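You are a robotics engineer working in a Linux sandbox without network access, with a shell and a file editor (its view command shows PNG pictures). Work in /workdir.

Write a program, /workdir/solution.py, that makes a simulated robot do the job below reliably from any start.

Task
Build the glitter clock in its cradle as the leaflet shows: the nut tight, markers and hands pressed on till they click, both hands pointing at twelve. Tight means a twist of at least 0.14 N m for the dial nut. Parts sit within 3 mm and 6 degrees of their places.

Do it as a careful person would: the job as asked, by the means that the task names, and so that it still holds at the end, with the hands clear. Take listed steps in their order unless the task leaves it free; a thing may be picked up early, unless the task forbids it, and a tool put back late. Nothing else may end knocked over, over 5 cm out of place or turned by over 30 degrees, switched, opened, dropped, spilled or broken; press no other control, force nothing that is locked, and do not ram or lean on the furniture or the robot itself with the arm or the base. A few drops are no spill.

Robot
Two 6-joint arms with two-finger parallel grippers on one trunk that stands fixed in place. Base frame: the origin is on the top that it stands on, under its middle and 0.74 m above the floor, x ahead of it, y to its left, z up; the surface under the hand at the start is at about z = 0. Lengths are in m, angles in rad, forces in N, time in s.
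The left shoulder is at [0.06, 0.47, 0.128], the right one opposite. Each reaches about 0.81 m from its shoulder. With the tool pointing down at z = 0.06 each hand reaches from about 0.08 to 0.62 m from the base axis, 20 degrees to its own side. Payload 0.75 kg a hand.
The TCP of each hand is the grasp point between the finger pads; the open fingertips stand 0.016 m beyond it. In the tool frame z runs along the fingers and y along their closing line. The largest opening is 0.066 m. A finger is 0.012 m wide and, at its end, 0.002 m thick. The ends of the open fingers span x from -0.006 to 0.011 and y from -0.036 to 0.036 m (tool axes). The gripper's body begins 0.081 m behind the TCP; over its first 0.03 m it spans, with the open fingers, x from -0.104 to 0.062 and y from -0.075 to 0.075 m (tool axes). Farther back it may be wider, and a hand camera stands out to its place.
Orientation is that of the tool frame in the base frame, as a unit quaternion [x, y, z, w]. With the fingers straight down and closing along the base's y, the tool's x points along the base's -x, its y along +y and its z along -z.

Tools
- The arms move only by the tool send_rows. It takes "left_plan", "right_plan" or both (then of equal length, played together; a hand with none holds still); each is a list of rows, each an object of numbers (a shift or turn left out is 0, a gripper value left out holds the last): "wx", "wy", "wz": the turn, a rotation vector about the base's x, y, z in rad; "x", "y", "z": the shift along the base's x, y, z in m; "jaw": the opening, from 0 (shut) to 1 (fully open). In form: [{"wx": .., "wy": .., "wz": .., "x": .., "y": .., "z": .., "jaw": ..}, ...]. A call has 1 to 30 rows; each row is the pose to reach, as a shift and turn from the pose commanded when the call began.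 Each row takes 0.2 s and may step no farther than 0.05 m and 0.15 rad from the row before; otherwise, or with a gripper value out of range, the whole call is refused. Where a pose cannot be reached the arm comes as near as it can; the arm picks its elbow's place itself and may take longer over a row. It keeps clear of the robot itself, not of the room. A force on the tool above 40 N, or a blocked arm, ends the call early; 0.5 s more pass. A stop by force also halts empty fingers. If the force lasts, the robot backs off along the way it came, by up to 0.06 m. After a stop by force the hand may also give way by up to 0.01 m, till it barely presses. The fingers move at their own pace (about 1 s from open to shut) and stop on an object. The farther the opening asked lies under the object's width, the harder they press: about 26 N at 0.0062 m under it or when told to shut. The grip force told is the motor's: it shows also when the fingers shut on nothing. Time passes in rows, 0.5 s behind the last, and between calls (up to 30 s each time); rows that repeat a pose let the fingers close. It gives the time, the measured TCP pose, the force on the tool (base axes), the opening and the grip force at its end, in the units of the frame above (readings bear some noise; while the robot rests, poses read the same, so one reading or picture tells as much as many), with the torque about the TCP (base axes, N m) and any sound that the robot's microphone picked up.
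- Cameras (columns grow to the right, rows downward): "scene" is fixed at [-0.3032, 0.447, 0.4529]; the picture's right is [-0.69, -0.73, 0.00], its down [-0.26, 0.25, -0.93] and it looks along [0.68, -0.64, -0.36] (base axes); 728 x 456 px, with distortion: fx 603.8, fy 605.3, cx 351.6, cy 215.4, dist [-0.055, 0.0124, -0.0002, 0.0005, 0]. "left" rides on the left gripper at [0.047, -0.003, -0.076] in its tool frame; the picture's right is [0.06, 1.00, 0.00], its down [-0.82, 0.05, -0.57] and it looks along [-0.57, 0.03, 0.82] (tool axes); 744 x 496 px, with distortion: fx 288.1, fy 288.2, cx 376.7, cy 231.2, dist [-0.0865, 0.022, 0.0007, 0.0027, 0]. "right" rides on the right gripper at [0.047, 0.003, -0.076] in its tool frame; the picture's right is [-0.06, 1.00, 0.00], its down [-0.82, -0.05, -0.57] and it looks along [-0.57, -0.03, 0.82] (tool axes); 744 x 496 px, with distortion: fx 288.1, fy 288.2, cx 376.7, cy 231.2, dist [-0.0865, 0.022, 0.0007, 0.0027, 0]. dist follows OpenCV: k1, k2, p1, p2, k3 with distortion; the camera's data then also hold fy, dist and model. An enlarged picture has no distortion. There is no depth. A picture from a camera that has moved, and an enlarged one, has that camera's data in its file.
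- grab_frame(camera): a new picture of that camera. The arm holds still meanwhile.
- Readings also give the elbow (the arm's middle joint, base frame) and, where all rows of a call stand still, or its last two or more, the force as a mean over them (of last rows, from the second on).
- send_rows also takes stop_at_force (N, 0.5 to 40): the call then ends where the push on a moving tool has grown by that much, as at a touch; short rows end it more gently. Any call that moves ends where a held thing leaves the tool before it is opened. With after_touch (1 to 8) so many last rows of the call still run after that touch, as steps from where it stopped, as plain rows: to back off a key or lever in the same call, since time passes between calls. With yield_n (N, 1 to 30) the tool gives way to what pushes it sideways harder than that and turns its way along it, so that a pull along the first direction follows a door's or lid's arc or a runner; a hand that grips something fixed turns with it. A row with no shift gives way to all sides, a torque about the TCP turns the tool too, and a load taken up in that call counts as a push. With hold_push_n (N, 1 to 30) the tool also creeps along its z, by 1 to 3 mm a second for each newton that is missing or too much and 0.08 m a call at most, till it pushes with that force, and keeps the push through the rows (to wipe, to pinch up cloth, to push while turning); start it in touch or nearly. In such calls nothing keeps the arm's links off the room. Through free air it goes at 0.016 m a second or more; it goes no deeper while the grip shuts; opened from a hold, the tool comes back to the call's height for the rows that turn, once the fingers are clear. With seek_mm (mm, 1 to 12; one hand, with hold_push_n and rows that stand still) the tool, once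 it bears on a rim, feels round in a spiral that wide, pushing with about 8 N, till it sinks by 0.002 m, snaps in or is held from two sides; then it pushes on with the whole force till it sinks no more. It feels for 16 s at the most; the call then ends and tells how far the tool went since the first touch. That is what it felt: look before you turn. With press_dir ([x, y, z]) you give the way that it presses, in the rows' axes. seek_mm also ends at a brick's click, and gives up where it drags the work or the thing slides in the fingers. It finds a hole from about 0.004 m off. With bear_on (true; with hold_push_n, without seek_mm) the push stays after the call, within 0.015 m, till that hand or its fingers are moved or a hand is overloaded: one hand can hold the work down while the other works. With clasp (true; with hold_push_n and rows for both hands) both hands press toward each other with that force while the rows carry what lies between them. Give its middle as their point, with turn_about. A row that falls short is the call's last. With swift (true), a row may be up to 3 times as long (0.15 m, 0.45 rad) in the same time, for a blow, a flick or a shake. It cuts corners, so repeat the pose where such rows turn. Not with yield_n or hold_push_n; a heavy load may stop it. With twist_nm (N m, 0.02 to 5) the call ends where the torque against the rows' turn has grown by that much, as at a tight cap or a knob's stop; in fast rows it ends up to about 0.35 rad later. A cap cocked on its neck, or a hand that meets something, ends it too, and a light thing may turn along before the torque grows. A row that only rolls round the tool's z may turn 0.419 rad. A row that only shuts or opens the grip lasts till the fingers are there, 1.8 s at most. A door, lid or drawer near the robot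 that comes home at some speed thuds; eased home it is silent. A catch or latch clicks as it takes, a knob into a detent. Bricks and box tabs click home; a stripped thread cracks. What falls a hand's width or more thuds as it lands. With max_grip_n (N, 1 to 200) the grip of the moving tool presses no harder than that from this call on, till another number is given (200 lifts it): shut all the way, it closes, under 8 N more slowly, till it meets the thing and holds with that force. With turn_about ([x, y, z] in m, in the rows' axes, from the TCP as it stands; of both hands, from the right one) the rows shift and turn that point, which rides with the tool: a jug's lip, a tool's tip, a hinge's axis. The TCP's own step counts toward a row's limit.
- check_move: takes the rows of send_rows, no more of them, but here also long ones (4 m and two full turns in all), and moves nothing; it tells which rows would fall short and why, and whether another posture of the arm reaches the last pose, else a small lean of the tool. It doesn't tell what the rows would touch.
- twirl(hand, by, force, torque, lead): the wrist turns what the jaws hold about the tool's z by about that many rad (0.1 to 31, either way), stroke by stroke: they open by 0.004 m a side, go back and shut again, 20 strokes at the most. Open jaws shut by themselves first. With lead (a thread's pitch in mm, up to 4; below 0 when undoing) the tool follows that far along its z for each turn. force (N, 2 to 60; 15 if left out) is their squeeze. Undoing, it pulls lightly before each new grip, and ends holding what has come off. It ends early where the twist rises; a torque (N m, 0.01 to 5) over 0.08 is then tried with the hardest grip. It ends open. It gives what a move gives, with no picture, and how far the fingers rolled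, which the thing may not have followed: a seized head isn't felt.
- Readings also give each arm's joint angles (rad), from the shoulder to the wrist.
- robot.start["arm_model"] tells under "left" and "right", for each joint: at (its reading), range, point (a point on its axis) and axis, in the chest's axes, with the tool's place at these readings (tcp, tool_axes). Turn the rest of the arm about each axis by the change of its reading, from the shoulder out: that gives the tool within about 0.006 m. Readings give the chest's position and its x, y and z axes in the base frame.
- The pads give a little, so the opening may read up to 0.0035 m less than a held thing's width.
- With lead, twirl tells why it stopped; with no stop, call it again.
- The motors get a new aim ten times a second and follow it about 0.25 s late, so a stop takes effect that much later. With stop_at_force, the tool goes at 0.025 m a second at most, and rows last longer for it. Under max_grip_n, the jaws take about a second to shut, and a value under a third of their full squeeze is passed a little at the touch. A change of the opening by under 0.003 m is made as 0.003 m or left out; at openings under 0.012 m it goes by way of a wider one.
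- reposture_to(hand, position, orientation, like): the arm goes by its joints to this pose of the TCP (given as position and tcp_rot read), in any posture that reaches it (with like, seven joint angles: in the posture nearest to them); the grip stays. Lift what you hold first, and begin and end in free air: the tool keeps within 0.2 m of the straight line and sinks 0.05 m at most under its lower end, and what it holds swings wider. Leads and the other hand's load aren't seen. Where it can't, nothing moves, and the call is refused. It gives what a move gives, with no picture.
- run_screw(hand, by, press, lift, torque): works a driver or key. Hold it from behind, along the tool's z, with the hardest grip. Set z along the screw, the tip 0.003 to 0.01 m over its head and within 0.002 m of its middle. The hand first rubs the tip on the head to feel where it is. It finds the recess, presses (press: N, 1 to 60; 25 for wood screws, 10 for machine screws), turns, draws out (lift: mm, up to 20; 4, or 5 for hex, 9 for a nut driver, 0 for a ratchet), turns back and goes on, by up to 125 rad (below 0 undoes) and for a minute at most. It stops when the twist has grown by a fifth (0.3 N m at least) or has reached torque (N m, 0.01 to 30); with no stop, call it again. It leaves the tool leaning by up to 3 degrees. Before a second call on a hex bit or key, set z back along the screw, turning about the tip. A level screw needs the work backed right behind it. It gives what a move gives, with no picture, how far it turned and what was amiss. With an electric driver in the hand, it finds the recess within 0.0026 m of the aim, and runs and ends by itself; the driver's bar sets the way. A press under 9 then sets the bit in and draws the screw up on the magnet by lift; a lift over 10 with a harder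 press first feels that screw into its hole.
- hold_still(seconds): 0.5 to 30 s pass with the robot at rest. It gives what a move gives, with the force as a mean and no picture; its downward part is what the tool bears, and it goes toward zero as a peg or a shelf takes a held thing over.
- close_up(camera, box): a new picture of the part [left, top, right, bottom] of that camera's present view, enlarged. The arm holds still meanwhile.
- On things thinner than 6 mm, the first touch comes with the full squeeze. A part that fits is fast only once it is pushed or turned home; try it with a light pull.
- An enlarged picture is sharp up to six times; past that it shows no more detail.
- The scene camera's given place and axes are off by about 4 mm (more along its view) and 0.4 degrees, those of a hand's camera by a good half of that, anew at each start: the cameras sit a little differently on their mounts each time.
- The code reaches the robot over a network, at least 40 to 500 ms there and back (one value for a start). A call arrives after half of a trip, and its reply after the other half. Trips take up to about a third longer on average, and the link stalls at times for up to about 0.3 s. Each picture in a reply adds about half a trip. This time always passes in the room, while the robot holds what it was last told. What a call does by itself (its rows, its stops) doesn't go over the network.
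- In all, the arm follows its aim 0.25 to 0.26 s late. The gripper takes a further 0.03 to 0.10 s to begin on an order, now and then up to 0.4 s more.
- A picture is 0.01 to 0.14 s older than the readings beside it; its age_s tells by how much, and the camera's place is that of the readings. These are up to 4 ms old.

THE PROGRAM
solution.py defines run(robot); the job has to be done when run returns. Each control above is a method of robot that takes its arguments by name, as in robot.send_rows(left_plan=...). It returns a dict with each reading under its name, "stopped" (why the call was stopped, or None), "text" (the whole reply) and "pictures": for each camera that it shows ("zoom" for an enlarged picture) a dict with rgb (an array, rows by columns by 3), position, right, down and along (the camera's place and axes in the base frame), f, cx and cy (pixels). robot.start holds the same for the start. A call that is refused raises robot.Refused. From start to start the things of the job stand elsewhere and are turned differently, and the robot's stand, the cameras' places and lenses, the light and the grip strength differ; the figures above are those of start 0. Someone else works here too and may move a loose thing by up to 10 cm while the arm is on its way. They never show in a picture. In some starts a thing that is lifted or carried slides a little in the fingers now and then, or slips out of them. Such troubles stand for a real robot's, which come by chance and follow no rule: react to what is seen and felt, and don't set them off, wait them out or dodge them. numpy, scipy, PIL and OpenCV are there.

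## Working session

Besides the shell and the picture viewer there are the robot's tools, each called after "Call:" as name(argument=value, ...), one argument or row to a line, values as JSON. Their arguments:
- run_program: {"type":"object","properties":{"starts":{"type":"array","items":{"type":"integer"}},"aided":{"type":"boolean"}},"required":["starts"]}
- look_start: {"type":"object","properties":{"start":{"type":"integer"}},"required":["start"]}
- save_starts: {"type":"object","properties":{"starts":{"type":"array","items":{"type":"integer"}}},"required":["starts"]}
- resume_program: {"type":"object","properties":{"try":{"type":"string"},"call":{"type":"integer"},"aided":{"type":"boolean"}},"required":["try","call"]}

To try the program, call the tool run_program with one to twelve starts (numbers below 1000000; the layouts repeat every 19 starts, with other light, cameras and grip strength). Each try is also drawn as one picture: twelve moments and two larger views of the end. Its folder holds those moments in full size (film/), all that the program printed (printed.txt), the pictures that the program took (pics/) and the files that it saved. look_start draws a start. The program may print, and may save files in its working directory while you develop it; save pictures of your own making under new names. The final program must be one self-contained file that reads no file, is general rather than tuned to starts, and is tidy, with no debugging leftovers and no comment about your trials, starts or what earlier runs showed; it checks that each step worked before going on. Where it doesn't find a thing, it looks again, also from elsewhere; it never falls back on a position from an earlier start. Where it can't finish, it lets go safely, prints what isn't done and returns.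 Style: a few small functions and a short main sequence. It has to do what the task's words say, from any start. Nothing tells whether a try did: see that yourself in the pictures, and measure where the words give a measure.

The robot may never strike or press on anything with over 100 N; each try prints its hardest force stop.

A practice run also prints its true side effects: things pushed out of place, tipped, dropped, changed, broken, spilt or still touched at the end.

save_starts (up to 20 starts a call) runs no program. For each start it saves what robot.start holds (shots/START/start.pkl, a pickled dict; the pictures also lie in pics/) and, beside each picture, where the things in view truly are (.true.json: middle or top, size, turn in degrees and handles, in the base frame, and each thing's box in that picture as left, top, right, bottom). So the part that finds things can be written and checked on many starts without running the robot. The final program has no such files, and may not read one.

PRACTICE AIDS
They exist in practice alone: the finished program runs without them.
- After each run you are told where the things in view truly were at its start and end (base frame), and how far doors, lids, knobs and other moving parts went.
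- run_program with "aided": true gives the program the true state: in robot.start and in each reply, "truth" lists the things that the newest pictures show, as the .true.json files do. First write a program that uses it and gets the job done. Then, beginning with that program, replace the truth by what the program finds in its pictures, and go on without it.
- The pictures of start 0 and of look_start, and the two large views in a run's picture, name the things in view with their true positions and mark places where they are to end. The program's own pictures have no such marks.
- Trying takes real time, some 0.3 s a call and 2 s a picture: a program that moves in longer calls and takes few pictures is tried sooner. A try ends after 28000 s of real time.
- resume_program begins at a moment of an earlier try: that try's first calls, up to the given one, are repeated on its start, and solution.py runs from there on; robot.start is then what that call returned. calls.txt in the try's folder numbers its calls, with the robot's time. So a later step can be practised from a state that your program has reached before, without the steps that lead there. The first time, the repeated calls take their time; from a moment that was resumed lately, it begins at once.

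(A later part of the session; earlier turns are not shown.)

View /tmp/m1.png

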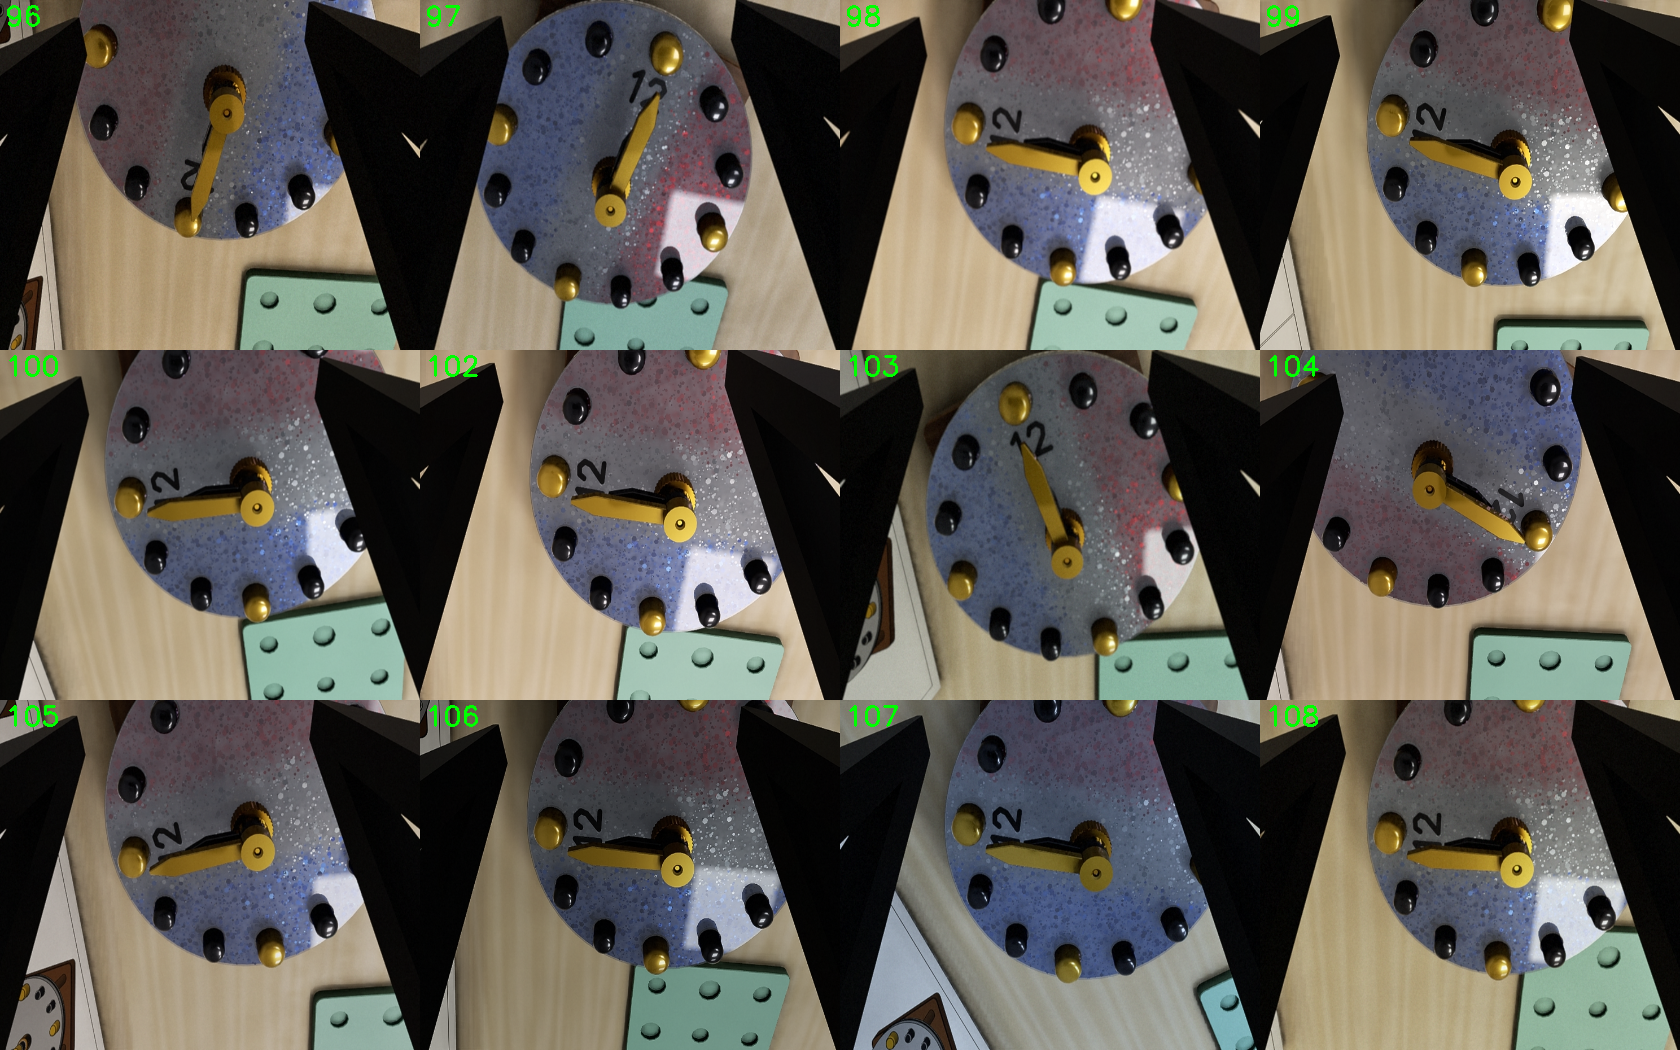

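```bash
cd /workdir/dev; sleep 45; cat /tmp/meas077.txt; cmp /workdir/solution.py /workdir/runs/077_start106/solution.py && echo same; ls /workdir/runs/077_start106/film; grep -v "send_rows$\|grab_frame$\|close_up$" /workdir/runs/077_start106/calls.txt | head -30
```

```text
077_start100 dial 0.69 yaw -91.0 | hour hand: -0.0 deg, xyz [0.3 0.3 0.9] m 0.21 | minute hand: -0.9 deg, xyz [-0.   0.1 -0.3] m 0.55 n=[1088, 1090]
077_start102 dial 0.63 yaw -91.8 | hour hand: +0.4 deg, xyz [ 0.3  0.1 -0.5] m 0.17 | minute hand: +1.0 deg, xyz [ 0.3 -0.3 -0.5] m 0.52 n=[985, 987]
077_start103 dial 0.70 yaw -160.5 | hour hand: +0.8 deg, xyz [-0.   0.2  0.7] m 0.20 | minute hand: +0.0 deg, xyz [-0.1  0.3 -0.3] m 0.54 n=[1136, 1138]
077_start104 dial 0.78 yaw 62.9 | hour hand: +0.9 deg, xyz [-0.   0.   0.2] m 0.22 | minute hand: +0.4 deg, xyz [ 0.   0.  -0.5] m 0.59 n=[928, 930]
same
00_0s.png
01_61s.png
02_152s.png
03_238s.png
04_377s.png
05_585s.png
06_896s.png
07_1110s.png
08_1380s.png
09_1701s.png
10_2208s.png
11_2719s.png
142 332.4 s reposture_to
736 1679.5 s hold_still
```

View /workdir/runs/077_start106/film.png

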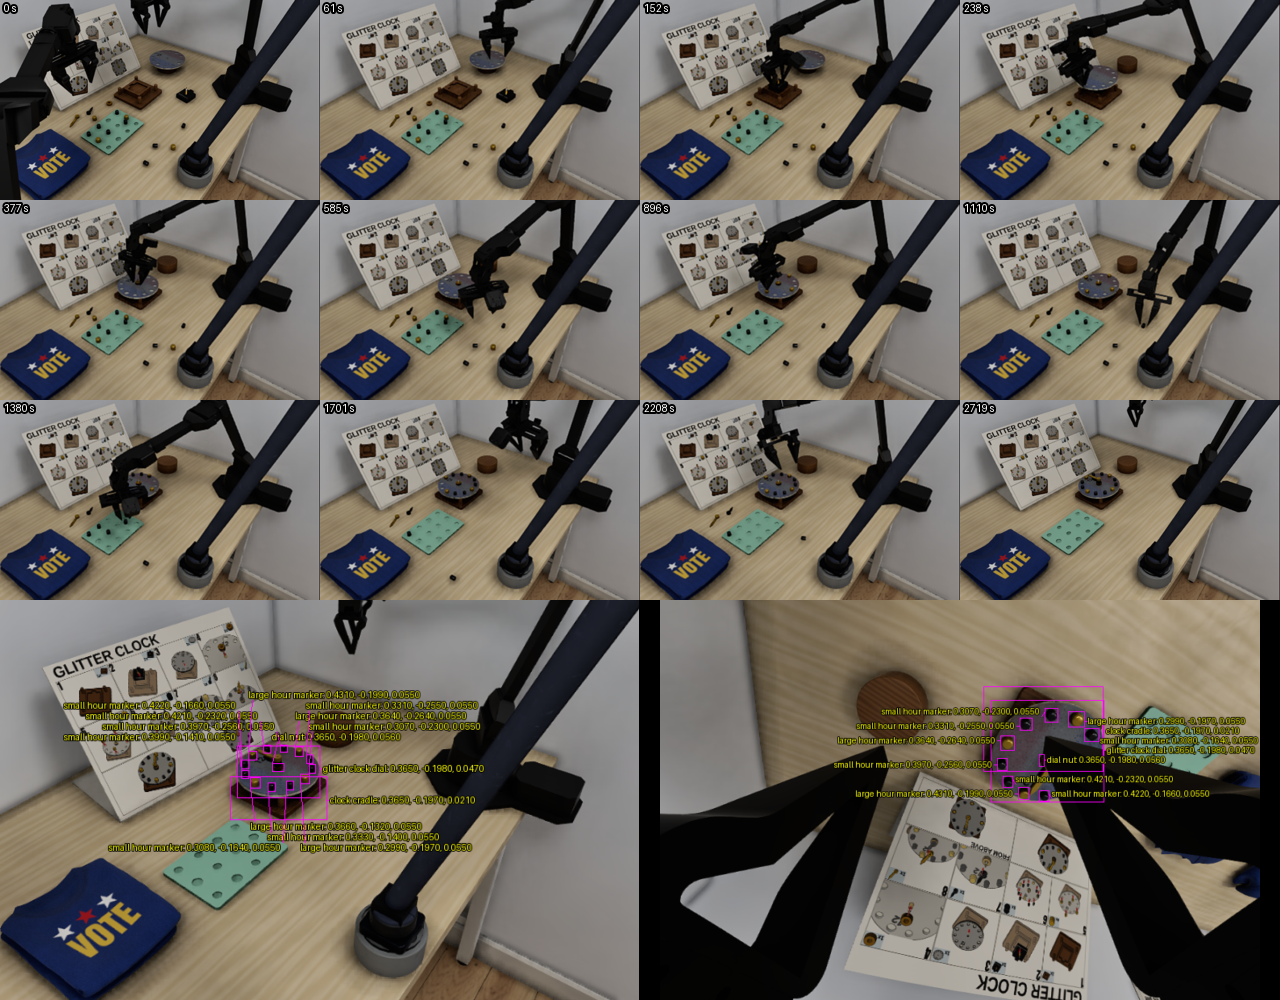

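```bash
sleep 100; cat /tmp/meas077.txt; cd /workdir; sed -n 1,22p solution.py; grep -n -i "start [0-9]\|trial\|earlier run\|debug\|truth\|pickle\|imwrite\|sleep\|TODO" solution.py; grep -n "print(" solution.py; cmp solution.py dev/cand_077.py && echo "file is the tested one"
```

```text
077_start100 dial 0.69 yaw -91.0 | hour hand: -0.0 deg, xyz [0.3 0.3 0.9] m 0.21 | minute hand: -0.9 deg, xyz [-0.   0.1 -0.3] m 0.55 n=[1088, 1090]
077_start102 dial 0.63 yaw -91.8 | hour hand: +0.4 deg, xyz [ 0.3  0.1 -0.5] m 0.17 | minute hand: +1.0 deg, xyz [ 0.3 -0.3 -0.5] m 0.52 n=[985, 987]
077_start103 dial 0.70 yaw -160.5 | hour hand: +0.8 deg, xyz [-0.   0.2  0.7] m 0.20 | minute hand: +0.0 deg, xyz [-0.1  0.3 -0.3] m 0.54 n=[1136, 1138]
077_start104 dial 0.78 yaw 62.9 | hour hand: +0.9 deg, xyz [-0.   0.   0.2] m 0.22 | minute hand: +0.4 deg, xyz [ 0.   0.  -0.5] m 0.59 n=[928, 930]
077_start105 dial 0.70 yaw -81.1 | hour hand: -0.6 deg, xyz [-0.   0.   0.2] m 0.25 | minute hand: -0.4 deg, xyz [ 0.1  0.  -0.3] m 0.56 n=[1070, 1072]
077_start106 dial 0.67 yaw -91.6 | hour hand: +0.8 deg, xyz [-0.  -0.1 -0. ] m 0.20 | minute hand: +0.2 deg, xyz [-0.  -0.1 -0.4] m 0.55 n=[1233, 1235]
077_start107 dial 0.79 yaw -129.4 | hour hand: +0.3 deg, xyz [ 0.1 -0.  -0. ] m 0.17 | minute hand: +0.6 deg, xyz [ 0.1  0.2 -0.4] m 0.54 n=[1223, 1225]
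077_start108 dial 0.56 yaw -91.3 | hour hand: +0.3 deg, xyz [ 0.4 -0.2  0.1] m 0.19 | minute hand: +0.6 deg, xyz [ 0.3 -0.2 -0.6] m 0.52 n=[953, 955]
077_start96 dial 0.74 yaw -13.7 | hour hand: -0.7 deg, xyz [-0.1  0.1  0.4] m 0.19 | minute hand: -0.3 deg, xyz [ 0.1 -0.  -0.3] m 0.54 n=[1363, 1365]
077_start97 dial 0.66 yaw 162.7 | hour hand: +0.6 deg, xyz [0.2 0.2 0.3] m 0.24 | minute hand: +0.5 deg, xyz [ 0.2  0.1 -0.4] m 0.53 n=[1220, 1223]
077_start98 dial 0.63 yaw -91.6 | hour hand: -1.5 deg, xyz [0. 0. 0.] m 0.15 | minute hand: +0.2 deg, xyz [ 0.1 -0.1 -0.5] m 0.51 n=[1026, 1028]
077_start99 dial 0.69 yaw -106.4 | hour hand: +0.1 deg, xyz [ 0.  -0.1  0.1] m 0.16 | minute hand: +0.4 deg, xyz [ 0.1 -0.1 -0.3] m 0.49 n=[1120, 1122]
"""Builds the glitter clock in its cradle.

The right arm builds, and the left one fetches what lies beyond its reach. Each arm first learns, from pictures of
one thing, what its readings miss. Every part is found by fitting its shape to the hand camera's pictures, and is
lined up with its seat by looking at both.
"""
import collections
import copy
import itertools

import cv2
import numpy as np
from scipy.optimize import least_squares
from scipy.spatial.transform import Rotation

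MM = 0.001
DEG = np.pi / 180
inv = np.linalg.inv
norm = np.linalg.norm


# ---------------------------------------------------------------- poses (4 x 4, also stacked)
1883:        print(f"Not done: the {kind.name} has clicked, but is not seen to point at twelve")
1952:            print(f"Trouble with {name}: {trouble}")
1962:            print("Not done:", ", ".join(name for name, *_ in STEPS[index:]))
file is the tested one
```

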